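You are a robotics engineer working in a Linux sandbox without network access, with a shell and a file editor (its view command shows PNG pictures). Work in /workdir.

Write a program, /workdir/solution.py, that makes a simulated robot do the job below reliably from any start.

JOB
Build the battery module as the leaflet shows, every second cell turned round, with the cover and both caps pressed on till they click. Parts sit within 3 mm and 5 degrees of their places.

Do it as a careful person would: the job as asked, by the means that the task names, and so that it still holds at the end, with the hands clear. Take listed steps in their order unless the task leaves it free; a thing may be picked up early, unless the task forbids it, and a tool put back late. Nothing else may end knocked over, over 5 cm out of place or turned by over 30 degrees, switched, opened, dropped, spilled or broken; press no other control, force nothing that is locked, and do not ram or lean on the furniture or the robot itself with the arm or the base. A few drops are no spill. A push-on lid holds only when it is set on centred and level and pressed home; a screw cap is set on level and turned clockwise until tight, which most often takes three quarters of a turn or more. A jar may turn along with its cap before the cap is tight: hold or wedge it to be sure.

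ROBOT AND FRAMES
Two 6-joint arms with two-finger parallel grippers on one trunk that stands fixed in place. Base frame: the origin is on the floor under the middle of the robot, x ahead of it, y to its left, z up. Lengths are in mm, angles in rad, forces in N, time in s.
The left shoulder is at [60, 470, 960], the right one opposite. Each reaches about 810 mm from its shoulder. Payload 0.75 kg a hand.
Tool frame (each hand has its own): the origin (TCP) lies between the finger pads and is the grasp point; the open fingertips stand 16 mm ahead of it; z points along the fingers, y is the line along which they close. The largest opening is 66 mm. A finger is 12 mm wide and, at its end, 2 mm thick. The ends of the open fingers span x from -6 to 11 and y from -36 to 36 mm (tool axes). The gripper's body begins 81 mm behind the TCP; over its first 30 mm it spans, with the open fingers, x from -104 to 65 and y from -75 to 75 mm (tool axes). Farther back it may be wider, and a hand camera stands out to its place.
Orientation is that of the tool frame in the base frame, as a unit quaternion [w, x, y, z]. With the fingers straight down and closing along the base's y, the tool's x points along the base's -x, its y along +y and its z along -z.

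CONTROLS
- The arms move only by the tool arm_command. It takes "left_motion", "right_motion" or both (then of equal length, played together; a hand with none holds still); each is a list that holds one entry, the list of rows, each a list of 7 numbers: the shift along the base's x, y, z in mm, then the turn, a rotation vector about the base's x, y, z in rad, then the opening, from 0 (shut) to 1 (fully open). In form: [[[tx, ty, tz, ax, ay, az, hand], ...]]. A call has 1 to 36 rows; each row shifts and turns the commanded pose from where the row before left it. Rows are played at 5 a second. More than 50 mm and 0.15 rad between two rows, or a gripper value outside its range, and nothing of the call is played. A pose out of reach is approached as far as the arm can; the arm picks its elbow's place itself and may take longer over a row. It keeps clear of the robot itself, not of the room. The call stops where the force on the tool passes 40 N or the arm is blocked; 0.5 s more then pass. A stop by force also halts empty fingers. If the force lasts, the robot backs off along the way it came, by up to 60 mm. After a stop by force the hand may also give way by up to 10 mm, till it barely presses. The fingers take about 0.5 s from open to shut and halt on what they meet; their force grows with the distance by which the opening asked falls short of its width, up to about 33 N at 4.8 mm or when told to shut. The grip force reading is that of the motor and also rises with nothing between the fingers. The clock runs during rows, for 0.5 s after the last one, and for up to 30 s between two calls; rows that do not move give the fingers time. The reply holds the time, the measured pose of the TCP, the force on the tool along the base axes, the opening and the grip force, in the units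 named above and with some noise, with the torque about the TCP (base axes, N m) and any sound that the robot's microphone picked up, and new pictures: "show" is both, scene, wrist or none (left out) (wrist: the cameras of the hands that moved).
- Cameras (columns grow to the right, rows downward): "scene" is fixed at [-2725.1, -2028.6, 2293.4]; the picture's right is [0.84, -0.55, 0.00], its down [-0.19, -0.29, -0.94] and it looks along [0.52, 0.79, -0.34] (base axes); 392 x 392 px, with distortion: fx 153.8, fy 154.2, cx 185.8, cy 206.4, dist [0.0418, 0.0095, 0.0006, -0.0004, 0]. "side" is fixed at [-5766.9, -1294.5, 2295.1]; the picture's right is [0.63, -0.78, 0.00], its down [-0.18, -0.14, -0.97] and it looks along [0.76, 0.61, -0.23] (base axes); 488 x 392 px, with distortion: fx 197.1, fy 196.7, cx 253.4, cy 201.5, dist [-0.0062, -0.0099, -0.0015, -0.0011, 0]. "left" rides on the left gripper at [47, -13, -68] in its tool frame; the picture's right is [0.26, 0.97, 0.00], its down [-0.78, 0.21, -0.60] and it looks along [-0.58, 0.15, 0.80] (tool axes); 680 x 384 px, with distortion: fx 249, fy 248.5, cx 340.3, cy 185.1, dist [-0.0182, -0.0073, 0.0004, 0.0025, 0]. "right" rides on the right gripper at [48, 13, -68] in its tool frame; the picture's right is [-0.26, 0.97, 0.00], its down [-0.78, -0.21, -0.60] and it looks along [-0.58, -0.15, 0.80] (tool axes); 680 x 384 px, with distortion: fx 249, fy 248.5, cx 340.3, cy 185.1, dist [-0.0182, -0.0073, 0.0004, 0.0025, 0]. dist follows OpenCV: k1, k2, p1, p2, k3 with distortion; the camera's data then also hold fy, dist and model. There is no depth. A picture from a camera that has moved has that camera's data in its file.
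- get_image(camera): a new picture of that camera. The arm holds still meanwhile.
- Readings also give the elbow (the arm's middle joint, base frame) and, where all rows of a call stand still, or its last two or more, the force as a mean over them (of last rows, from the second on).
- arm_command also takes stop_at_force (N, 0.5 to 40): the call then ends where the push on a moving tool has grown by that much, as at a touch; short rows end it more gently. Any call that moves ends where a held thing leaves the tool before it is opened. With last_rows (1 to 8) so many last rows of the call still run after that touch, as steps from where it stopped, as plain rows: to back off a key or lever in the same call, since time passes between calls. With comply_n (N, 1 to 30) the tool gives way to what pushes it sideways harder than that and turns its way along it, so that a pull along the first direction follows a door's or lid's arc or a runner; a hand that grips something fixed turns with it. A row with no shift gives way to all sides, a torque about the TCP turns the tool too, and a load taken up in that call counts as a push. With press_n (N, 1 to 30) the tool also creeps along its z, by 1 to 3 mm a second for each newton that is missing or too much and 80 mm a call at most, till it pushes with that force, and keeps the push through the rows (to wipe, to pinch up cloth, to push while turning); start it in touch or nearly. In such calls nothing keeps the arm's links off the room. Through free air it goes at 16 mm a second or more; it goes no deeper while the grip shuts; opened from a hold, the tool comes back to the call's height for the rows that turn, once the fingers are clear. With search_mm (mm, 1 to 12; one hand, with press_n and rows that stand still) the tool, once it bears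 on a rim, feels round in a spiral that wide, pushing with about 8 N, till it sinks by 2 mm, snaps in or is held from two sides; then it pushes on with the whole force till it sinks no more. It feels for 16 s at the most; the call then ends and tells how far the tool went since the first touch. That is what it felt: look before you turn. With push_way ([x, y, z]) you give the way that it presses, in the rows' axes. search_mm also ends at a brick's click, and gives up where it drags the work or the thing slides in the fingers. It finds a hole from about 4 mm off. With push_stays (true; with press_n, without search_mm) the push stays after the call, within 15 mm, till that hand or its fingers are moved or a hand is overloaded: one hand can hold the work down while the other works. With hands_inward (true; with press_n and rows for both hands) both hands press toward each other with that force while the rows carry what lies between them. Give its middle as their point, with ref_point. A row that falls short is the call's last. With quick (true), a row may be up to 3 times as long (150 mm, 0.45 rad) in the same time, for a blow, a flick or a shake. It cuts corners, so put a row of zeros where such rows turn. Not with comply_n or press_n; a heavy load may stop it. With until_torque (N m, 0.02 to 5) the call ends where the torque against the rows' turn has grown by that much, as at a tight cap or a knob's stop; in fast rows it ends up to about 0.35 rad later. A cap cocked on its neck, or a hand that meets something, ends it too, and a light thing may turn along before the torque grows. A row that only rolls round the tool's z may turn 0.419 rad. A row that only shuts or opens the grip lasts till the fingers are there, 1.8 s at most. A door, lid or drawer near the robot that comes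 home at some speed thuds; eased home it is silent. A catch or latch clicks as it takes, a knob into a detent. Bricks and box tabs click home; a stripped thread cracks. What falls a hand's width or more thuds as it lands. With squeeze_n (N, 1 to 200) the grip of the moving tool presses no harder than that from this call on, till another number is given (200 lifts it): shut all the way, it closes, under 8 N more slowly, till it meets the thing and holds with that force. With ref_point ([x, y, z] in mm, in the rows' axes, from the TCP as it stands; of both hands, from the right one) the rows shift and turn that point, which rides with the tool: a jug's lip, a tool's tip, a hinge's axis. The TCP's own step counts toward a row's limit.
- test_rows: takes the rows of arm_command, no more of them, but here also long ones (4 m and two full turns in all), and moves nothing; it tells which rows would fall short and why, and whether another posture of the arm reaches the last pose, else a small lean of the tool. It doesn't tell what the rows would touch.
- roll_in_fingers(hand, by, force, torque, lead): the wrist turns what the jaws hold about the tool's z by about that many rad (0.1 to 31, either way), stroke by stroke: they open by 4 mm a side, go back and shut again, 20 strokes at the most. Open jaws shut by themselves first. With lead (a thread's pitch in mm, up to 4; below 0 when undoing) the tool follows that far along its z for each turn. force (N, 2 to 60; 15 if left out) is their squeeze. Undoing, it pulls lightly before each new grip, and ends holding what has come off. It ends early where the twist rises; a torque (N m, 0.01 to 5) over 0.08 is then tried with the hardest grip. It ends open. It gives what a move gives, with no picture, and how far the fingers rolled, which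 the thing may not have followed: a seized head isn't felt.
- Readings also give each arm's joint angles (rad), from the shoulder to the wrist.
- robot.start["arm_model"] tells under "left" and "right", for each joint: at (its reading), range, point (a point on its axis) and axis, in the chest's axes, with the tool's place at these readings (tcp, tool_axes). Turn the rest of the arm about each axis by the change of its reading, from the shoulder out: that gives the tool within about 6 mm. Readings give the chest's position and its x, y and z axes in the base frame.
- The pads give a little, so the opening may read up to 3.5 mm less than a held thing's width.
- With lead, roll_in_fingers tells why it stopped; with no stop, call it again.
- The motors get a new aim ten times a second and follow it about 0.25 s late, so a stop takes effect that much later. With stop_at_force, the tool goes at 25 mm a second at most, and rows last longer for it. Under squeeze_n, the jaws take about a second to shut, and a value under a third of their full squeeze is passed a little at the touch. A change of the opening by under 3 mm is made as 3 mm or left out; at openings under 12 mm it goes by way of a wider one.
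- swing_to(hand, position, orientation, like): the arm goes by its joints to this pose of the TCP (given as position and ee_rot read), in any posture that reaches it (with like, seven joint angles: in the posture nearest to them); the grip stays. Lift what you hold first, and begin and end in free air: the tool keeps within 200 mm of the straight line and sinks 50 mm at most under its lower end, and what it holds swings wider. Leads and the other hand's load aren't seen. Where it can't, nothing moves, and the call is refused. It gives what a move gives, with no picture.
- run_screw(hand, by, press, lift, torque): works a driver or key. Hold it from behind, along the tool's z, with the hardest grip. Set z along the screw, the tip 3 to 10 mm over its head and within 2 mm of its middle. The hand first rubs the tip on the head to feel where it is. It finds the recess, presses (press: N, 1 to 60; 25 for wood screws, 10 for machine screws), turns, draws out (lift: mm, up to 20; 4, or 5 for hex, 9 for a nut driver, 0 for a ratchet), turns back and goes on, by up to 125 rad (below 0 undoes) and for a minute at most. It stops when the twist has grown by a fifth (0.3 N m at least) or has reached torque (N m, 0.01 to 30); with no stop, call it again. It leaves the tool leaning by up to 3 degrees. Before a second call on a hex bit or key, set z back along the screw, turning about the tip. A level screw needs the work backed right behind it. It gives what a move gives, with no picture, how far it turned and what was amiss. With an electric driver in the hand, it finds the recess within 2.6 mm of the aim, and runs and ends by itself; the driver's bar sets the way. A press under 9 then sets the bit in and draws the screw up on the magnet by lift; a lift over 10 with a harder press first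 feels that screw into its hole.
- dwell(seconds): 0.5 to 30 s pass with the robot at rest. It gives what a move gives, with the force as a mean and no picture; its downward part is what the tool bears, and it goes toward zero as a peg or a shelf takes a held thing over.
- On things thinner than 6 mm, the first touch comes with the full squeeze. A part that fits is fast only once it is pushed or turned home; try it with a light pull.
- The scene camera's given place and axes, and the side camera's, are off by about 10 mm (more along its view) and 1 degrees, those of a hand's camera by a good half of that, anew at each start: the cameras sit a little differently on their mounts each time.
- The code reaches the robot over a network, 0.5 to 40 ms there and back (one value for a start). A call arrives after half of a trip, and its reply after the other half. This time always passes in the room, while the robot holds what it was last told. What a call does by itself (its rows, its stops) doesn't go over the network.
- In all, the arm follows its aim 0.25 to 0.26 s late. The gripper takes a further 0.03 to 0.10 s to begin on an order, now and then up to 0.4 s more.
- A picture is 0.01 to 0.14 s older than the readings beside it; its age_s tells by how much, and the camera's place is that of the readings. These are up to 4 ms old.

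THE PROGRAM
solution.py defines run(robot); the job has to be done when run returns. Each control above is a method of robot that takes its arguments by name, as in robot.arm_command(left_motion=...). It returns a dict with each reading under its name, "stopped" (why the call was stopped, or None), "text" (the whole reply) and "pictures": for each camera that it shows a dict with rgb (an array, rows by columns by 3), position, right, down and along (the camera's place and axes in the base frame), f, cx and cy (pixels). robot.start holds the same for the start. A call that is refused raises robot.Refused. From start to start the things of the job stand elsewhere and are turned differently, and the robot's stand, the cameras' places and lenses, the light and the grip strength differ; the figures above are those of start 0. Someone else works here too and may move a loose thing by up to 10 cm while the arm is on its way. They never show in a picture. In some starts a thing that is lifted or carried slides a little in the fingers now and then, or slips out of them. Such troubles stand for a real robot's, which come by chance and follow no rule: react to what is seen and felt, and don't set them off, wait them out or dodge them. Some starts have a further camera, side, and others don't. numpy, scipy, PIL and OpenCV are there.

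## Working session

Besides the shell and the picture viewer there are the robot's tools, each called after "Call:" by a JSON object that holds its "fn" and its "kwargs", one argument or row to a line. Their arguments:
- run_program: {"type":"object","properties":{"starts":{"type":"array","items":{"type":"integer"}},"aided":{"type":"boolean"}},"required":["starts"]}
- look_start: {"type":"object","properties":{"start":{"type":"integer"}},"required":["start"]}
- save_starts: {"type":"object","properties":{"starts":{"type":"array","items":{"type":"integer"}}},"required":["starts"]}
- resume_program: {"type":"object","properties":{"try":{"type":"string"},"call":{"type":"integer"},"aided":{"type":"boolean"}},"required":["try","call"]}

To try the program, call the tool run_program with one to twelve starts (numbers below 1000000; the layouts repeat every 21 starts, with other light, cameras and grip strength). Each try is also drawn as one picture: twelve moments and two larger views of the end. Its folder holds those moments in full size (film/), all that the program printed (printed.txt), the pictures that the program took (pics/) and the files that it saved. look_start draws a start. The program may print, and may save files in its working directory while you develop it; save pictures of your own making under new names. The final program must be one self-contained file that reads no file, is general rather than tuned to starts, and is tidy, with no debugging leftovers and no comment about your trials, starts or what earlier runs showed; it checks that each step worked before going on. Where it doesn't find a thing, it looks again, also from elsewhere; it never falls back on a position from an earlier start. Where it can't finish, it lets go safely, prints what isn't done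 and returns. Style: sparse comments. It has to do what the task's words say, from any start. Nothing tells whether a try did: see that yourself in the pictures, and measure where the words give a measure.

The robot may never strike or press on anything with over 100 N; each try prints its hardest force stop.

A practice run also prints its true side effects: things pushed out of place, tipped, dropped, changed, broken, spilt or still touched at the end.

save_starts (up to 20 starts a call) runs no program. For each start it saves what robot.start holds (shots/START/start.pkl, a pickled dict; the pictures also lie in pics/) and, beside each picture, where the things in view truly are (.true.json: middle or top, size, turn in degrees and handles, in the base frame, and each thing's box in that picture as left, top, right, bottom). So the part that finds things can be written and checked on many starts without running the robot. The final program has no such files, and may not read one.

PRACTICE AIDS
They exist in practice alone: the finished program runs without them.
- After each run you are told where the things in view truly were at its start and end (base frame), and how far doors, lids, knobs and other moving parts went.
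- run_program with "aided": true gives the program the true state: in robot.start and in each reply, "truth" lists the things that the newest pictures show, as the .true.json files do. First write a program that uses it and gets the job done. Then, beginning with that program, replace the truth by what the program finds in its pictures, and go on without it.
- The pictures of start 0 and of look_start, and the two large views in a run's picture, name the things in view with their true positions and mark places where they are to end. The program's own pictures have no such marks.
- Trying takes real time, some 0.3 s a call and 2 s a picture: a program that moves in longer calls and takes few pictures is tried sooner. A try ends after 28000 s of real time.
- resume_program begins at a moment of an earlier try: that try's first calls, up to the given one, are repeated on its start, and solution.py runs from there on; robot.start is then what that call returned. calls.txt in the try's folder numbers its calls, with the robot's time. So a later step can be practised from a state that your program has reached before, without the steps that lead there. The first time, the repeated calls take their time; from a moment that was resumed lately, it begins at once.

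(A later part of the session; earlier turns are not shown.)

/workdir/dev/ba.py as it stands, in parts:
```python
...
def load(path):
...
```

```bash
cd /workdir && cat dev/kin.py dev/arm0.py dev/vis.py
```

```text
import numpy as np
from scipy.spatial.transform import Rotation as Rot
def q2R(q): return Rot.from_quat([q[1],q[2],q[3],q[0]]).as_matrix()
def R2q(R):
    q=Rot.from_matrix(R).as_quat(); return [float(x) for x in (q[3],q[0],q[1],q[2])]
DOWN=np.diag([-1.,1.,-1.])
def toolR(az,tilt,roll=0):
    return Rot.from_euler('z',az,degrees=True).as_matrix()@Rot.from_euler('y',-tilt,degrees=True).as_matrix()@DOWN@Rot.from_euler('z',roll,degrees=True).as_matrix()
def T_(p,R):
    T=np.eye(4);T[:3,:3]=R;T[:3,3]=p;return T
def rv2R(v):
    a=np.linalg.norm(v)
    if a<1e-12: return np.eye(3)
    k=v/a;K=np.array([[0,-k[2],k[1]],[k[2],0,-k[0]],[-k[1],k[0],0]])
    return np.eye(3)+np.sin(a)*K+(1-np.cos(a))*K@K
def R2rv(R): return Rot.from_matrix(R).as_rotvec()
IDX=[0,1,3,4,5,6]
class Kin:
    def __init__(s,m):
        s.at=np.array(m['at'])[IDX]; s.pt=np.array(m['point'])[IDX]+[0,0,960]
        s.ax=np.array(m['axis'])[IDX]; s.ax/=np.linalg.norm(s.ax,axis=1)[:,None]
        U,_,V=np.linalg.svd(np.array(m['tool_axes']).T)
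        s.T0=T_(np.array(m['tcp'])+[0,0,960],U@V); s.rng=np.array(m['range'])[IDX]
    def fk(s,q,jac=False):
        T=np.eye(4);A=[];P=[]
        for i in range(6):
            A.append(T[:3,:3]@s.ax[i]);P.append(T[:3,:3]@s.pt[i]+T[:3,3])
            R=rv2R(s.ax[i]*(q[i]-s.at[i]));T=T@T_(s.pt[i]-R@s.pt[i],R)
        T=T@s.T0
        if not jac: return T
        A=np.array(A);P=np.array(P)
        return T,np.vstack([np.cross(A,T[:3,3]-P).T,A.T])
    def ik(s,Tg,q):
        q=np.array(q,float)
        for i in range(60):
            T,J=s.fk(q,True)
            e=np.r_[Tg[:3,3]-T[:3,3],R2rv(Tg[:3,:3]@T[:3,:3].T)]
            if np.abs(e[:3]).max()<1e-3 and np.abs(e[3:]).max()<1e-6: break
            d=np.linalg.solve(J,e); q+=d*min(1,0.3/np.abs(d).max())
        return q
import numpy as np
from kin import *
L1,L2,L3,BEND=305.94,300.,200.,np.arctan2(60,300)
LO=np.array([-3.054,-1.815,.035,-3.054,-1.832,-3.054]);HI=np.array([3.054,1.221,3.106,3.054,2.199,3.054])
def rz(a): c,s=np.cos(a),np.sin(a);return np.array([[c,-s,0],[s,c,0],[0,0,1]])
def ry(a): c,s=np.cos(a),np.sin(a);return np.array([[c,0,s],[0,1,0],[-s,0,c]])
def rx(a): c,s=np.cos(a),np.sin(a);return np.array([[1,0,0],[0,c,-s],[0,s,c]])
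SH={'left':np.array([60,470,960.]),'right':np.array([60,-470,960.])}
SG={'left':np.array([-1,1,1,-1,1,-1.]),'right':np.ones(6)}
def fk(h,q,full=False):
    R0=rz(q[0]);e=SH[h]+R0@ry(q[1]+BEND)[:,2]*L1;R2=R0@ry(q[1]+q[2]);w=e+R2[:,2]*L2;R3=R2@rz(q[3]);R=R3@ry(q[4])@rz(q[5])
    T=T_(w+R[:,2]*L3,R)
    if not full: return T
    A=np.array([[0,0,1],R0[:,1],R0[:,1],R2[:,2],R3[:,1],R[:,2]]);P=np.array([SH[h],SH[h],e,w,w,w])
    return T,A,P
def ik(h,T):
    w=T[:3,3]-L3*T[:3,2]-SH[h];d=np.linalg.norm(w)
    if d>L1+L2-.5 or d<100: return None
    a=np.arccos((L1*L1+d*d-L2*L2)/(2*L1*d));b=np.arccos((L2*L2+d*d-L1*L1)/(2*L2*d));p=np.arctan2(np.hypot(w[0],w[1]),w[2])
    q0=np.arctan2(w[1],w[0]);q1=p-a-BEND;M=(rz(q0)@ry(p+b)).T@T[:3,:3]
    return np.array([q0,q1,p+b-q1,np.arctan2(M[1,2],M[0,2]),np.arccos(np.clip(M[2,2],-1,1)),np.arctan2(M[2,1],-M[2,0])])
def okq(q,m=.08): return q is not None and (q>LO+m).all() and (q<HI-m).all() and q[4]>.3 and q[2]>.42
def readq(h,r): return np.array(r[h+'_joint angles'])[IDX]*SG[h]
import numpy as np, cv2
from scipy.spatial import ConvexHull
from kin import *
TABLE=740.
COL=dict(green=(70,145,108),blue=(38,105,205),red=(215,55,50),black=(38,38,40),white=(225,225,225),vent=(95,95,98),
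 steel=(140,140,138),case=(155,155,155),inner=(125,125,125),rib=(25,25,25),nest=(185,105,45),plate=(165,165,165),yellow=(230,215,95),
 orange=(245,140,55),copper=(160,90,45),cover=(95,98,110),hole=(12,12,12),finger=(35,35,35),handle=(75,78,88))
def inv(T):
    I=np.eye(4);I[:3,:3]=T[:3,:3].T;I[:3,3]=-T[:3,:3].T@T[:3,3];return I
def tf(T,P): return np.asarray(P,float)@T[:3,:3].T+T[:3,3]
def pose(x,y,z,yaw=0.): return T_([x,y,z],rv2R(np.array([0,0,yaw])))
def expT(d): return T_(d[:3],rv2R(np.asarray(d[3:],float)))
def logT(T): return np.r_[T[:3,3],R2rv(T[:3,:3])]
def hull(P,col,side=None):
    P=np.asarray(P,float);H=ConvexHull(P);out=[];seen=[]
    for e in H.equations:
        if any(np.abs(e-s).max()<1e-4 for s in seen): continue
        seen.append(e);V=P[H.vertices];V=V[np.abs(V@e[:3]+e[3])<1e-4];c=V.mean(0)
        a=V[0]-c;b=np.cross(e[:3],a)
        out.append((V[np.argsort(np.arctan2((V-c)@b,(V-c)@a))],side if side and e[2]<.5 else col))
    return out
def box(x0,x1,y0,y1,z0,z1,col,side=None): return hull([(x,y,z) for x in (x0,x1) for y in (y0,y1) for z in (z0,z1)],col,side)
def ring(x,y,z,r,n=16): return np.array([(x+r*np.cos(a),y+r*np.sin(a),z) for a in np.arange(n)*2*np.pi/n])
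def disc(x,y,z,r,col,n=20): return [(ring(x,y,z,r,n),col)]
def patch(x0,x1,y0,y1,z,col): return [(np.array([(x0,y0,z),(x1,y0,z),(x1,y1,z),(x0,y1,z)],float),col)]
def front(x,y0,y1,z0,z1,col): return [(np.array([(x,y0,z0),(x,y0,z1),(x,y1,z1),(x,y1,z0)],float),col)]
class Shape:
    def __init__(s,faces):
        s.V=np.vstack([f for f,c in faces]);n=np.cumsum([0]+[len(f) for f,c in faces]);s.cut=n
        N=np.array([np.cross(f,np.roll(f,-1,0)).sum(0) for f,c in faces]);s.N=N/np.linalg.norm(N,axis=1)[:,None]
        s.C=np.array([COL[c] for f,c in faces],np.float32);s.names=[c for f,c in faces]
class View:
    def __init__(s,pic):
        s.f,s.fy,s.cx,s.cy=pic['f'],pic['fy'],pic['cx'],pic['cy']
        K=np.array([[s.f,0,s.cx],[0,s.fy,s.cy],[0,0,1]]);s.h,s.w=pic['rgb'].shape[:2]
        mx,my=cv2.initUndistortRectifyMap(K,np.array(pic['dist'],float),None,K,(s.w,s.h),cv2.CV_32FC1)
        s.img=cv2.remap(np.ascontiguousarray(pic['rgb']).astype(np.float32),mx,my,cv2.INTER_CUBIC,borderMode=cv2.BORDER_REPLICATE)
        s.free=(mx>1)&(mx<s.w-2)&(my>1)&(my<s.h-2)
        U,_,V=np.linalg.svd(np.array([pic['right'],pic['down'],pic['along']]).T)
        s.read=T_(pic['position'],U@V)
    def px(s,P): return np.stack([s.f*P[...,0]/P[...,2]+s.cx,s.fy*P[...,1]/P[...,2]+s.cy],-1)
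    def ray(s,u):
        u=np.asarray(u,float);return np.stack([(u[...,0]-s.cx)/s.f,(u[...,1]-s.cy)/s.fy,np.ones(u.shape[:-1])],-1)
def clip_near(P,near=8.):
    out=[]
    for a,b in zip(P,np.roll(P,-1,0)):
        if a[2]>=near: out.append(a)
        if (a[2]>=near)!=(b[2]>=near): out.append(a+(b-a)*(near-a[2])/(b[2]-a[2]))
    return np.array(out)
def render(v,items,up,roi=None,ss=2):
    """items: (shape, pose in the camera frame). Returns colour, inverse depth, owner (-1: none)."""
    x0,y0,x1,y1=roi or (0,0,v.w,v.h);W,H=(x1-x0)*ss,(y1-y0)*ss
    us=(x0-.5+(np.arange(W)+.5)/ss).astype(np.float32);vs=(y0-.5+(np.arange(H)+.5)/ss).astype(np.float32)
    Z=np.zeros((H,W),np.float32);F=np.zeros((H,W),np.int16);cols=[COL['green']];own=[-1]
    for k,(sh,T) in enumerate(items):
        V=tf(T,sh.V);N=sh.N@T[:3,:3].T;D=(N*V[sh.cut[:-1]]).sum(1)
        U=v.px(np.c_[V[:,:2],np.maximum(V[:,2],8)]);zmin=np.minimum.reduceat(V[:,2],sh.cut[:-1])
        shade=.72+.28*np.clip(N@up,-.5,1)
        for i in np.flatnonzero(D<-1e-3):
            u=U[sh.cut[i]:sh.cut[i+1]]
            if zmin[i]<8:
                P=clip_near(V[sh.cut[i]:sh.cut[i+1]])
                if len(P)<3: continue
                u=v.px(P)
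            lo,hi=u.min(0),u.max(0)
            a0,a1=np.searchsorted(us,(lo[0],hi[0]));b0,b1=np.searchsorted(vs,(lo[1],hi[1]))
            if a0>=a1 or b0>=b1: continue
            X,Y=us[a0:a1],vs[b0:b1];e=np.concatenate([u[1:],u[:1]])-u
            with np.errstate(divide='ignore',invalid='ignore'):
                cross=u[:,0]+(Y[:,None]-u[:,1])*(e[:,0]/e[:,1])
            L=np.where(e[:,1]>1e-9,cross,-np.inf).max(1);Rr=np.where(e[:,1]<-1e-9,cross,np.inf).min(1)
            n=N[i]/D[i]
            z=((X-v.cx)*np.float32(n[0]/v.f))[None]+((Y-v.cy)*(n[1]/v.fy)+n[2]).astype(np.float32)[:,None]
            m=(X>=L[:,None])&(X<Rr[:,None])&(z>Z[b0:b1,a0:a1])
            np.copyto(Z[b0:b1,a0:a1],z,where=m);F[b0:b1,a0:a1][m]=len(cols)
            cols.append(sh.C[i]*shade[i]);own.append(k)
    S=np.array(cols,np.float32).take(F,0)
    if ss>1: S=cv2.resize(S,(x1-x0,y1-y0),interpolation=cv2.INTER_AREA)
    return S,Z,np.array(own,np.int16).take(F)
def roi_of(v,items,pad):
    P=np.vstack([tf(T,sh.V) for sh,T in items]);P[:,2]=np.maximum(P[:,2],8);u=v.px(P)
    lo=np.clip(np.floor(u.min(0))-pad,0,[v.w,v.h]).astype(int);hi=np.clip(np.ceil(u.max(0))+pad,0,[v.w,v.h]).astype(int)
    return None if (hi-lo).min()<12 else (int(lo[0]),int(lo[1]),int(hi[0]),int(hi[1]))
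def profile(img,u,n,s):
    t=n[:,::-1]*[1,-1];out=0
    for k in (-1,0,1):
        p=(u[:,None]+s[None,:,None]*n[:,None]+k*t[:,None]).astype(np.float32)
        out=out+cv2.remap(img,p[...,0],p[...,1],cv2.INTER_LINEAR,borderMode=cv2.BORDER_REPLICATE)
    return out/3
def edges(v,items,wanted,up,reach,cell=3,img=None):
    """Samples on the drawn edges of the wanted items and how well the picture matches each at every shift along its normal."""
    roi=roi_of(v,[items[k] for k in wanted],8)
    if roi is None: return None
    S,Z,O=render(v,items,up,roi);blur=.8 if reach<8 else 1.3
    S=cv2.GaussianBlur(S,(0,0),blur+.2)
    gx,gy=cv2.Sobel(S,cv2.CV_32F,1,0,scale=1/8),cv2.Sobel(S,cv2.CV_32F,0,1,scale=1/8)
    xx,yy,xy=(cv2.blur((a*b).sum(2),(3,3)) for a,b in ((gx,gx),(gy,gy),(gx,gy)))
    g=np.sqrt((gx*gx+gy*gy).sum(2));g[np.hypot(xx-yy,2*xy)<.8*(xx+yy)]=0
    ok=cv2.erode(v.free.astype(np.uint8),np.ones((7,7),np.uint8))[roi[1]:roi[3],roi[0]:roi[2]]
    g*=ok;g[:4]=g[-4:]=0;g[:,:4]=g[:,-4:]=0
    y,x=np.nonzero(g>5);a=.5*np.arctan2(2*xy[y,x],xx[y,x]-yy[y,x]);n=np.c_[np.cos(a),np.sin(a)]
    dx,dy=np.rint(n).astype(int).T;keep=(g[y,x]>=g[y+dy,x+dx])&(g[y,x]>g[y-dy,x-dx]);x,y,n=x[keep],y[keep],n[keep]
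    keep=np.where(np.abs(n[:,0])>np.abs(n[:,1]),y,x)%cell==0;x,y,n=x[keep],y[keep],n[keep]
    if len(x)==0: return None
    ya,xa=(np.rint(2*np.c_[y,x]+.5+2.2*n[:,::-1]).astype(int)).T;yb,xb=(np.rint(2*np.c_[y,x]+.5-2.2*n[:,::-1]).astype(int)).T
    first=Z[ya,xa]>Z[yb,xb];z=np.maximum(Z[ya,xa],Z[yb,xb]);o=np.where(first,O[ya,xa],O[yb,xb])
    smooth=np.abs(Z[ya,xa]-Z[yb,xb])<.02*z;z=np.where(smooth,(Z[ya,xa]+Z[yb,xb])/2,z)
    keep=np.isin(o,wanted);x,y,n,z,o=x[keep],y[keep],n[keep],z[keep],o[keep]
    if len(x)==0: return None
    step=.5 if reach<8 else 1.;half=5;L=int(reach/step)
    u=np.c_[x,y].astype(float)
    A=np.diff(profile(S,u,n,(np.arange(-half,half+2)-.5)*step),axis=1)
    u+=roi[:2]
    I=cv2.GaussianBlur(v.img if img is None else img,(0,0),blur-.2)
    B=np.diff(profile(I,u,n,(np.arange(-half-L,half+L+2)-.5)*step),axis=1)
    B=np.lib.stride_tricks.sliding_window_view(B,2*half+1,axis=1)
    dot=np.einsum('nkc,nsck->ns',A,B);aa=(A*A).sum((1,2))[:,None];bb=np.einsum('nsck,nsck->ns',B,B)
    c=dot/np.sqrt(aa*(bb+.06*aa+8*step))
    peak=(c[:,1:-1]>c[:,:-2])&(c[:,1:-1]>=c[:,2:])&(c[:,1:-1]>.45)
    sub=.5*(c[:,:-2]-c[:,2:])/np.minimum(c[:,:-2]-2*c[:,1:-1]+c[:,2:],-1e-6)
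    shift=(np.arange(1-L,L)+np.clip(sub,-.5,.5))*step;q=np.where(peak,c[:,1:-1],0)
    top=np.argsort(-q,axis=1)[:,:4]
    return dict(u=u,n=n,P=v.ray(u)/z[:,None],own=o,shift=np.take_along_axis(shift,top,1),q=np.take_along_axis(q,top,1),
                w=np.clip(np.sqrt(aa[:,0]/step)/25,.2,1))
def jac(v,P,n):
    """Shift along n in pixels for a small motion (shift, turn) of P in the camera frame."""
    a=np.c_[n[:,0]*v.f,n[:,1]*v.fy,-(n[:,0]*v.f*P[:,0]+n[:,1]*v.fy*P[:,1])/P[:,2]]/P[:,2:]
    return np.c_[a,np.cross(P,a)]
def adj(T):
    R,p=T[:3,:3],T[:3,3];A=np.zeros((6,6));A[:3,:3]=A[3:,3:]=R
    A[:3,3:]=np.array([[0,-p[2],p[1]],[p[2],0,-p[0]],[-p[1],p[0],0]])@R
    return A
def solve(e,J,H0,g0,sigmas):
    """Robust least squares over the candidate shifts; the prior costs x'H0x/2 - g0'x."""
    x=np.zeros(J.shape[1])
    for s in sigmas:
        r=e['shift']-(J@x)[:,None];p=e['q']**2*np.exp(-r*r/(2*s*s));tot=p.sum(1)
        w=e['w']*tot/(tot+.15)*e['q'].max(1)/max(s,1.)**2;d=(p*e['shift']).sum(1)/np.maximum(tot,1e-12)
        H=J.T@(J*w[:,None]);x=np.linalg.solve(H+H0,J.T@(w*d)+g0)
    r=e['shift']-(J@x)[:,None];hit=((np.abs(r)<1.2)&(e['q']>.6)).any(1)
    return x,H,w,d,hit
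def overlay(v,items,up,e=None,sc=2,roi=None):
    S,Z,O=render(v,items,up,None,sc);S=None
    im=cv2.resize(np.clip(v.img,0,255).astype(np.uint8),None,fx=sc,fy=sc,interpolation=cv2.INTER_CUBIC)
    import copy
    vv=copy.copy(v);vv.f*=sc;vv.fy*=sc;vv.cx=(v.cx+.5)*sc-.5;vv.cy=(v.cy+.5)*sc-.5;vv.w*=sc;vv.h*=sc
    S,_,_=render(vv,items,up,None,1);g=(np.abs(np.diff(S,axis=0,append=S[-1:])).sum(2)+np.abs(np.diff(S,axis=1,append=S[:,-1:])).sum(2))>12
    im[g]=(255,0,255)
    im=im[::-1,::-1]
    if roi: im=im[roi[1]*sc:roi[3]*sc,roi[0]*sc:roi[2]*sc]
    return np.ascontiguousarray(im)
```

```bash
cd /workdir && cat dev/models.py dev/ba.py solution.py
```

```text
from vis import *
COL.update(pit=(35,60,45),ring=(55,55,60))
PC=dict(hx=49.5,hy=72.,H=100.,te=6.,tl=3.,hl=60.,fl=4.,ce=2.,ci=2.,cl=1.5,pitch=33.,rt=3.5,rh=20.,rc=3.,lw=11.,l0=37.,l1=57.,nw=8.,nh=10.,px=60.,py=97.,lp=33.)
def case_shape(**kw):
    p=type('P',(),{**PC,**kw});F=[]
    for s in (1,-1):
        prof=[(p.hy,0),(p.hy,p.H-p.ce),(p.hy-p.ce,p.H),(p.hy-p.te+p.ci,p.H),(p.hy-p.te,p.H-p.ci),(p.hy-p.te,0)]
        F+=hull([(x,s*y,z) for x in (-p.hx,p.hx) for y,z in prof],'case')
        prof=[(p.hx,0),(p.hx,p.hl),(p.hx-p.tl+p.cl,p.hl),(p.hx-p.tl,p.hl-p.cl),(p.hx-p.tl,0)]
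        F+=hull([(s*x,y,z) for y in (p.te-p.hy,p.hy-p.te) for x,z in prof],'case')
    F+=patch(-p.hx,p.hx,-p.hy,p.hy,p.fl,'inner')
    for k in (-1,0,1):
        F+=hull([(x,k*p.pitch+y,z) for x in (p.tl-p.hx,p.hx-p.tl) for y,z in ((-p.rt/2,0),(p.rt/2,0),(-p.rt/2,p.rh-p.rc),(p.rt/2,p.rh-p.rc),(0,p.rh))],'rib')
    for k in range(4):
        y=(1.5-k)*p.lp;m=(p.l0+p.l1)/2
        F+=front(-p.hx-.2,y-p.lw,y+p.lw,p.l0,p.l1,'red' if k%2 else 'black')+front(-p.hx-.3,y-6.5,y+6.5,m-1.5,m+1.5,'white')
        if k%2: F+=front(-p.hx-.3,y-1.5,y+1.5,m-6.5,m+6.5,'white')
    a,b=p.hx+p.nw,p.hy+p.nw
    for s in (1,-1):
        F+=box(s*p.hx,s*a,-b,b,0,p.nh,'nest')+box(-a,a,s*p.hy,s*b,0,p.nh,'nest')
    F+=box(-p.px,p.px,-p.py,p.py,-8,0,'plate')
    return Shape(F)
PB=dict(hx=45.,hy=14.,H=95.,top=111.,rim=.7,r0=20.,r1=44.,vx=8.,vy=4.5,wr=7.5,wh=1.5,pr=3.,pc=1.5,ps=32.,lx=30.,l0=50.,l1=78.,ph=.6)
def cell_shape(**kw):
    p=type('P',(),{**PB,**kw})
    F=box(-p.hx,p.hx,-p.hy,p.hy,0,p.H,'blue');w=p.hy-p.rim;z=p.H+p.ph
    F+=patch(-p.r0,p.r0,-w,w,z,'white')+patch(p.r0,p.r1,-w,w,z,'red')+patch(-p.r1,-p.r0,-w,w,z,'black')+patch(-p.vx,p.vx,-p.vy,p.vy,z+.1,'vent')
    for s in (1,-1):
        F+=disc(s*p.ps,0,p.H+p.wh,p.wr,'steel')
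        F+=hull(np.vstack([ring(s*p.ps,0,p.H,p.pr,8),ring(s*p.ps,0,p.top-p.pc,p.pr,8),ring(s*p.ps,0,p.top,p.pr-p.pc,8)]),'steel')
        F+=[(np.array([(s*p.lx,s*(p.hy+.1),p.l0),(-s*p.lx,s*(p.hy+.1),p.l0),(-s*p.lx,s*(p.hy+.1),p.l1),(s*p.lx,s*(p.hy+.1),p.l1)]),'white')]
    return Shape(F)
PL=dict(hx=26.,hy=9.,t=2.,hp=16.5,hr=4.,kx=7.5,ky=8.5,H=16.,c=2.)
def link_shape(**kw):
    p=type('P',(),{**PL,**kw})
    F=box(-p.hx,p.hx,-p.hy,p.hy,0,p.t,'copper')+disc(p.hp,0,p.t+.1,p.hr,'pit',12)+disc(-p.hp,0,p.t+.1,p.hr,'pit',12)
    F+=hull([(a*(p.kx-c),b*(p.ky-c),z) for a in(1,-1) for b in (1,-1) for c,z in ((0,p.t),(0,p.H-p.c),(p.c,p.H))],'orange')
    return Shape(F)
PK=dict(r=12.,H=22.,c=2.,s=6.,sr=5.5)
def cap_shape(col='red',**kw):
    p=type('P',(),{**PK,**kw})
    return Shape(hull(np.vstack([ring(0,0,p.s,p.r,20),ring(0,0,p.H-p.c,p.r,20),ring(0,0,p.H,p.r-p.c,20)]),col)+hull(np.vstack([ring(0,0,0,p.sr,10),ring(0,0,p.s,p.sr,10)]),col))
PV=dict(hx=53.5,hy=76.,H=35.,top=51.,gx=6.,gy=30.,gc=3.,px=-32.,py=49.5,rr=15.,hr=6.,l0=18.,l1=40.,ly=48.)
def cover_shape(**kw):
    p=type('P',(),{**PV,**kw})
    F=box(-p.hx,p.hx,-p.hy,p.hy,0,p.H,'cover')+patch(p.l0,p.l1,-p.ly,p.ly,p.H+.1,'white')
    F+=hull([(a*(p.gx-c),b*p.gy,z) for a in(1,-1) for b in (1,-1) for c,z in ((0,p.H),(0,p.top-p.gc),(p.gc,p.top))],'handle')
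    for s,c in ((1,'ring'),(-1,'red')): F+=disc(p.px,s*p.py,p.H+.1,p.rr,c,24)+disc(p.px,s*p.py,p.H+.2,p.hr,'hole',16)
    return Shape(F)
PS=dict(hx=44.5,t=1.5,H=78.,top=93.,tx=12.,c=3.)
def sep_shape(**kw):
    p=type('P',(),{**PS,**kw})
    return Shape(box(-p.hx,p.hx,-p.t,p.t,0,p.H,'yellow')+hull([(a*(p.tx-c),b*p.t,z) for a in(1,-1) for b in (1,-1) for c,z in ((0,p.H),(0,p.top-p.c),(p.c,p.top))],'yellow'))
PT=dict(hx=35.,hy=85.,t=6.,H=30.,w0=2.,w1=7.,wx=33.)
def stand_shape(**kw):
    p=type('P',(),{**PT,**kw})
    F=box(-p.hx,p.hx,-p.hy,p.hy,0,p.t,'nest')
    for k in (-60,0,60):
        for s in (1,-1): F+=box(-p.wx,p.wx,k+s*p.w0,k+s*p.w1,p.t,p.H,'nest')
    return Shape(F)
FINGER=np.array([[(8.87,2.27,16),(20.12,26.28,-40)],[(-.78,-.08,16),(8.87,-.08,16)],[(-29.29,7.83,-62),(-.78,-.12,16)]])
KNUCKLE=np.array([(x,y,z) for y in (5,28) for x,z in ((20,-38),(27,-44),(30,-52),(29,-62))]+[(-29,8,-62),(-29,20,-62)],float)
def samp(g,u): u=u.astype(np.float32);return cv2.remap(g,u[...,0],u[...,1],cv2.INTER_LINEAR,borderMode=cv2.BORDER_REPLICATE)
def fit_mount(v,M,width):
    """Where the camera truly sits on the hand, from the outline of the open fingers."""
    P,D=[],[]
    for s in (1,-1):
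        for (a,b),t in zip(FINGER,(np.linspace(.04,.7,16),np.linspace(.25,.75,5),np.linspace(.3,.95,16))):
            P.append((a+(b-a)*t[:,None]+[0,width/2,0])*[1,s,1]);D.append(np.tile((b-a)*[s,1,s]*1e-3,(len(t),1)))
    P,D=np.vstack(P),np.vstack(D);g=cv2.GaussianBlur(v.img.max(2),(0,0),.7)
    def outline(x):
        T=inv(M@expT(x));C=tf(T,P);u=v.px(C);t=v.px(tf(T,P+D))-u
        return C,u,t[:,::-1]*[1,-1]/np.linalg.norm(t,axis=1)[:,None]
    C,u,n=outline(np.zeros(6));G=np.mgrid[-13:14,-13:14,-22:23:2].reshape(3,-1).T.astype(float);U=v.px(C-G[:,None])
    score=np.clip(np.log((samp(g,U+3*n)+10)/(samp(g,U-3*n)+10)),-.1,.6).mean(1)
    x=np.r_[G[score.argmax()],0,0,0];H0=np.diag(np.array([4,4,6,.009,.009,.009])**-2.)
    for L in (8,5,3,3,3):
        C,u,n=outline(x);s=np.arange(-L,L+.1,.5);d=np.diff(samp(g,u[:,None]+s[:,None]*n[:,None]),axis=1)
        k=d[:,1:-1].argmax(1)+1;i=np.arange(len(k))
        r=s[k]+.25+.5*np.clip(.5*(d[i,k-1]-d[i,k+1])/np.minimum(d[i,k-1]-2*d[i,k]+d[i,k+1],-1e-6),-.5,.5)
        J=-jac(v,C,n);dx=np.zeros(6);ok=(d[i,k]>4)&(u[:,0]>3)&(u[:,0]<v.w-4)&(u[:,1]<v.h-4)
        for sg in (L/2,L/4,.5):
            w=4*ok/(1+((r-J@dx)/sg)**2);dx=np.linalg.solve(J.T@(J*w[:,None])+H0,J.T@(w*r)-H0@x)
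        x+=dx
    return M@expT(x),float(((np.abs(r-J@dx)<.8)&ok).mean())
def mask_fingers(v,M,width):
    m=np.zeros((v.h,v.w),np.uint8)
    for s in (1,-1):
        for P in (np.vstack([FINGER.reshape(-1,3),[(8.87,0,16),(20,5,-40)]]),KNUCKLE):
            C=tf(inv(M),(P+[0,width/2,0])*[1,s,1]);C[:,2]=np.maximum(C[:,2],5)
            cv2.fillConvexPoly(m,cv2.convexHull(np.rint(v.px(C)).astype(np.int32)),1)
    v.free&=cv2.dilate(m,np.ones((5,5),np.uint8))==0
import sys,pickle,time,os; sys.path.insert(0,'/workdir/dev')
from bundle import *
from arm0 import *
from PIL import Image
import functools
MAKE=dict(case=(case_shape,PC),cell=(cell_shape,PB),link=(link_shape,PL),red=(functools.partial(cap_shape,'red'),PK),black=(functools.partial(cap_shape,'black'),PK),cover=(cover_shape,PV),sep=(sep_shape,PS),stand=(stand_shape,PT))
KIND={'module case':'case','slim prismatic cell':'cell','push-on link':'link','red terminal cap':'red','black terminal cap':'black','module cover':'cover','cell separator':'sep','separator stand':'stand'}
def tpose(t,cs=90):
    k=KIND[t['name']];return k,pose(t['centre'][0],t['centre'][1],t['foot_top_z'][0],np.radians(t['yaw']+(0 if k=='link' else cs if k=='cell' else 90)))
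def load(path):
    st,log=pickle.load(open(path,'rb'));M={};M0={}
    for h in SH:
        v=View(st['pictures'][h]);M0[h]=inv(T_(st[h+'_position'],q2R(st[h+'_ee_rot'])))@v.read;M[h],s=fit_mount(v,M0[h],st[h+'_width']);print(h,s,logT(inv(M0[h])@M[h]))
    V=[]
    for h,q,r,tag,qp in log:
        if tag=='finger': continue
        v=View(r['pictures'][h]);mask_fingers(v,M[h],r[h+'_width']);v.hand=h;v.tag=tag;v.tool=v.read@inv(M0[h]);v.q=ik(h,v.tool);v.qc=q;v.qp=qp;v.M=M[h]
        v.T=v.tool@M[h];v.truth=[t for t in r['truth'] if t['name'] in KIND];V.append(v)
    return st,V
def fitcam(v,items,reaches,sig=(15,15,15,.06,.06,.06)):
    H0=np.diag(np.array(sig)**-2.);T0=v.T.copy()
    for reach in reaches:
        it=[(s,inv(v.T)@T) for s,T in items];e=edges(v,it,list(range(len(it))),v.T[2,:3],reach)
        x,H,w,d,hit=solve(e,-jac(v,e['P'],e['n']),H0,-H0@logT(inv(T0)@v.T),np.geomspace(reach*.7,max(.6,reach/8),10));v.T=v.T@expT(x)
    return hit.mean(),e,hit
if __name__=='__main__':
    SHP={k:m(**p) for k,(m,p) in MAKE.items()}
    for s in (13,15):
        st,V=load(f'/workdir/runs/006_start{s}/log.pkl')
        for v in V:
            best=None;T0=v.T.copy()
            items=[(SHP[k],T) for k,T in (tpose(t,int(sys.argv[1])) for t in v.truth)]
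            v.score,e,hit=fitcam(v,items,(30,20,12,6,3))
        print(s,np.array([v.score for v in V]))
        pickle.dump([(v.T,v.score) for v in V],open(f'/tmp/cam{s}.pkl','wb'))
        for h in SH:
            L=[v for v in V if v.hand==h and v.score>.5];E=np.array([logT(inv(v.tool)@v.T@inv(v.M)) for v in L])*[1,1,1,57,57,57];print(h,len(L),np.median(E,0),E.std(0))
    ims=[overlay(v,[(SHP[k],inv(v.T)@T) for k,T in (tpose(t,int(sys.argv[1])) for t in v.truth)],v.T[2,:3],sc=1) for v in (V[3],V[15],V[40],V[49])]
    Image.fromarray(np.vstack([np.hstack(ims[:2]),np.hstack(ims[2:])])).save('/tmp/m.png')
import numpy as np, pickle, os, sys, time
sys.path.insert(0,'/workdir/dev')
from arm0 import *
from vis import inv,tf
def run(robot):
    st=robot.start
    log=[];tr={}
    for t in st['truth']: tr.setdefault(t['name'],[]).append(t)
    Q={};rng=np.random.default_rng(1)
    M={h:inv(T_(st[h+'_position'],q2R(st[h+'_ee_rot'])))@T_(st['pictures'][h]['position'],np.array([st['pictures'][h][k] for k in('right','down','along')]).T) for h in SH}
    pts=np.array([(x,y,z) for x in(-104,65) for y in (-75,75) for z in (-81,-130)]+[(0,40,16),(0,-40,16),(25,65,-40),(25,-65,-40)])
    obs=[(np.array(t['centre'][:2]),max(t['size'][:2])/2+25,t['foot_top_z'][1]+25) for t in st['truth']]
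    def clear(T):
        P=tf(T,np.vstack([pts,(pts+pts[::-1])/2,(pts+np.roll(pts,2,0))/2,(pts+np.roll(pts,4,0))/2]))
        if P[:,2].min()<770 or P[:,0].max()>tr['module case'][0]['centre'][0]+260: return False
        return not any(((np.linalg.norm(P[:,:2]-c,axis=1)<r)&(P[:,2]<z)).any() for c,r,z in obs)
    def path(h,qa,qb):
        Ta,Tb=fk(h,qa),fk(h,qb)
        for n in range(1,200):
            Ts=[fk(h,qa+(qb-qa)*k/n) for k in range(n+1)]
            rows=[np.r_[b[:3,3]-a[:3,3],R2rv(b[:3,:3]@a[:3,:3].T)] for a,b in zip(Ts,Ts[1:])]
            if max(np.linalg.norm(r[:3]) for r in rows)<35 and max(np.linalg.norm(r[3:]) for r in rows)<.13: return Ts,rows
    def go(h,q,g=1.,show='wrist',tag=''):
        Ts,rows=path(h,Q[h],q);rows+=[np.zeros(6)]*3
        while rows:
            r=robot.arm_command(**{h+'_motion':[[[float(x) for x in row]+[g] for row in rows[:36]]]},show=show if len(rows)<=36 else 'none');rows=rows[36:]
            if r['stopped']: print(r['stopped'])
        if show!='none': log.append((h,q.copy(),r,tag,Q[h]))
        Q[h]=q
    def swing(h,T):
        robot.swing_to(hand=h,position=[float(x) for x in T[:3,3]],orientation=R2q(T[:3,:3]));Q[h]=ik(h,T)
    home={'left':T_([330,400,1030],toolR(-15,15)),'right':T_([330,-400,1030],toolR(15,15))}
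    for h in SH: swing(h,home[h])
    def views(h,c,n,d0,d1,tag):
        got=0
        for k in range(4000):
            az=rng.uniform(-180,180);t=rng.uniform(-35,45);R=toolR(az,t)@rx(rng.normal()*.25)
            pc=np.array([rng.uniform(-.1,.1),rng.uniform(-.35,.1),1]);pc*=rng.uniform(d0,d1)/np.linalg.norm(pc)
            T=T_(c-R@tf(M[h],pc),R);q=ik(h,T)
            if not okq(q,.2) or abs(q[3])>1.5 or not clear(T): continue
            if not all(clear(x) for x in path(h,Q[h],q)[0][1:]):
                qh=ik(h,home[h])
                if not all(clear(x) for x in path(h,Q[h],qh)[0][1:]+path(h,qh,q)[0][1:]): continue
                go(h,qh,show='none')
            go(h,q,tag=tag);got+=1
            if got==n: break
        print(h,tag,got)
    def back(h):
        T=fk(h,Q[h]);T[2,3]+=60
        if okq(ik(h,T)): go(h,ik(h,T),show='none')
        go(h,ik(h,home[h]),show='none')
    C=lambda n,i=0:np.array(tr[n][i]['centre'])
    views('right',C('module case'),14,150,280,'case')
    views('right',C('separator stand')+[0,0,40],6,150,220,'sep')
    views('right',C('module cover'),8,140,220,'cover')
    for i in range(3): views('right',C('push-on link',i),3,105,150,'link')
    back('right')
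    views('left',C('module case'),10,150,280,'case')
    for i in range(1,4): views('left',C('slim prismatic cell',i)+[0,0,25],3,130,190,'cell')
    views('left',C('black terminal cap'),3,110,150,'cap')
    views('left',C('red terminal cap'),3,110,150,'cap')
    back('left')
    for h in SH:
        go(h,ik(h,T_([330,SH[h][1]*.9,850],toolR(0,-25))),show='none')
        for g in (1,.7,.4,.2,0): go(h,Q[h],g,tag='finger')
    pickle.dump((st,log),open('log.pkl','wb'))
```

```bash
cd /workdir && ls runs/006_start13/pics | head -80 | tr '\n' ' ' && python3 - <<'E'
import pickle,numpy as np
from PIL import Image
st,log=pickle.load(open('runs/006_start13/log.pkl','rb'))
print([(i,l[0][0],l[3]) for i,l in enumerate(log)])
ims=[log[i][2]['pictures'][log[i][0]]['rgb'][::-1,::-1] for i in (0,3,14,21,29,48)]
Image.fromarray(np.vstack([np.hstack(ims[0:2]),np.hstack(ims[2:4]),np.hstack(ims[4:6])])).save('/tmp/m.png')
E
```

```text
000_left.json 000_left.png 000_right.json 000_right.png 000_scene.json 000_scene.png 003_right.json 003_right.png 006_right.json 006_right.png 008_right.json 008_right.png 009_right.json 009_right.png 011_right.json 011_right.png 012_right.json 012_right.png 014_right.json 014_right.png 016_right.json 016_right.png 017_right.json 017_right.png 019_right.json 019_right.png 021_right.json 021_right.png 022_right.json 022_right.png 026_right.json 026_right.png 029_right.json 029_right.png 030_right.json 030_right.png 032_right.json 032_right.png 034_right.json 034_right.png 035_right.json 035_right.png 038_right.json 038_right.png 040_right.json 040_right.png 043_right.json 043_right.png 044_right.json 044_right.png 046_right.json 046_right.png 049_right.json 049_right.png 050_right.json 050_right.png 053_right.json 053_right.png 055_right.json 055_right.png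 056_right.json 056_right.png 058_right.json 058_right.png 060_right.json 060_right.png 063_right.json 063_right.png 066_right.json 066_right.png 068_right.json 068_right.png 070_right.json 070_right.png 072_right.json 072_right.png 076_left.json 076_left.png 077_left.json 077_left.png [(0, 'r', 'case'), (1, 'r', 'case'), (2, 'r', 'case'), (3, 'r', 'case'), (4, 'r', 'case'), (5, 'r', 'case'), (6, 'r', 'case'), (7, 'r', 'case'), (8, 'r', 'case'), (9, 'r', 'case'), (10, 'r', 'case'), (11, 'r', 'case'), (12, 'r', 'case'), (13, 'r', 'case'), (14, 'r', 'sep'), (15, 'r', 'sep'), (16, 'r', 'sep'), (17, 'r', 'sep'), (18, 'r', 'sep'), (19, 'r', 'sep'), (20, 'r', 'cover'), (21, 'r', 'cover'), (22, 'r', 'cover'), (23, 'r', 'cover'), (24, 'r', 'cover'), (25, 'r', 'cover'), (26, 'r', 'cover'), (27, 'r', 'cover'), (28, 'r', 'link'), (29, 'r', 'link'), (30, 'r', 'link'), (31, 'r', 'link'), (32, 'r', 'link'), (33, 'r', 'link'), (34, 'r', 'link'), (35, 'l', 'case'), (36, 'l', 'case'), (37, 'l', 'case'), (38, 'l', 'case'), (39, 'l', 'case'), (40, 'l', 'case'), (41, 'l', 'case'), (42, 'l', 'case'), (43, 'l', 'case'), (44, 'l', 'case'), (45, 'l', 'cell'), (46, 'l', 'cell'), (47, 'l', 'cell'), (48, 'l', 'cell'), (49, 'l', 'cell'), (50, 'l', 'cell'), (51, 'l', 'cell'), (52, 'l', 'cell'), (53, 'l', 'cell'), (54, 'l', 'cap'), (55, 'l', 'cap'), (56, 'l', 'cap'), (57, 'l', 'cap'), (58, 'l', 'cap'), (59, 'l', 'cap'), (60, 'l', 'finger'), (61, 'l', 'finger'), (62, 'l', 'finger'), (63, 'l', 'finger'), (64, 'l', 'finger'), (65, 'r', 'finger'), (66, 'r', 'finger'), (67, 'r', 'finger'), (68, 'r', 'finger'), (69, 'r', 'finger')]
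```

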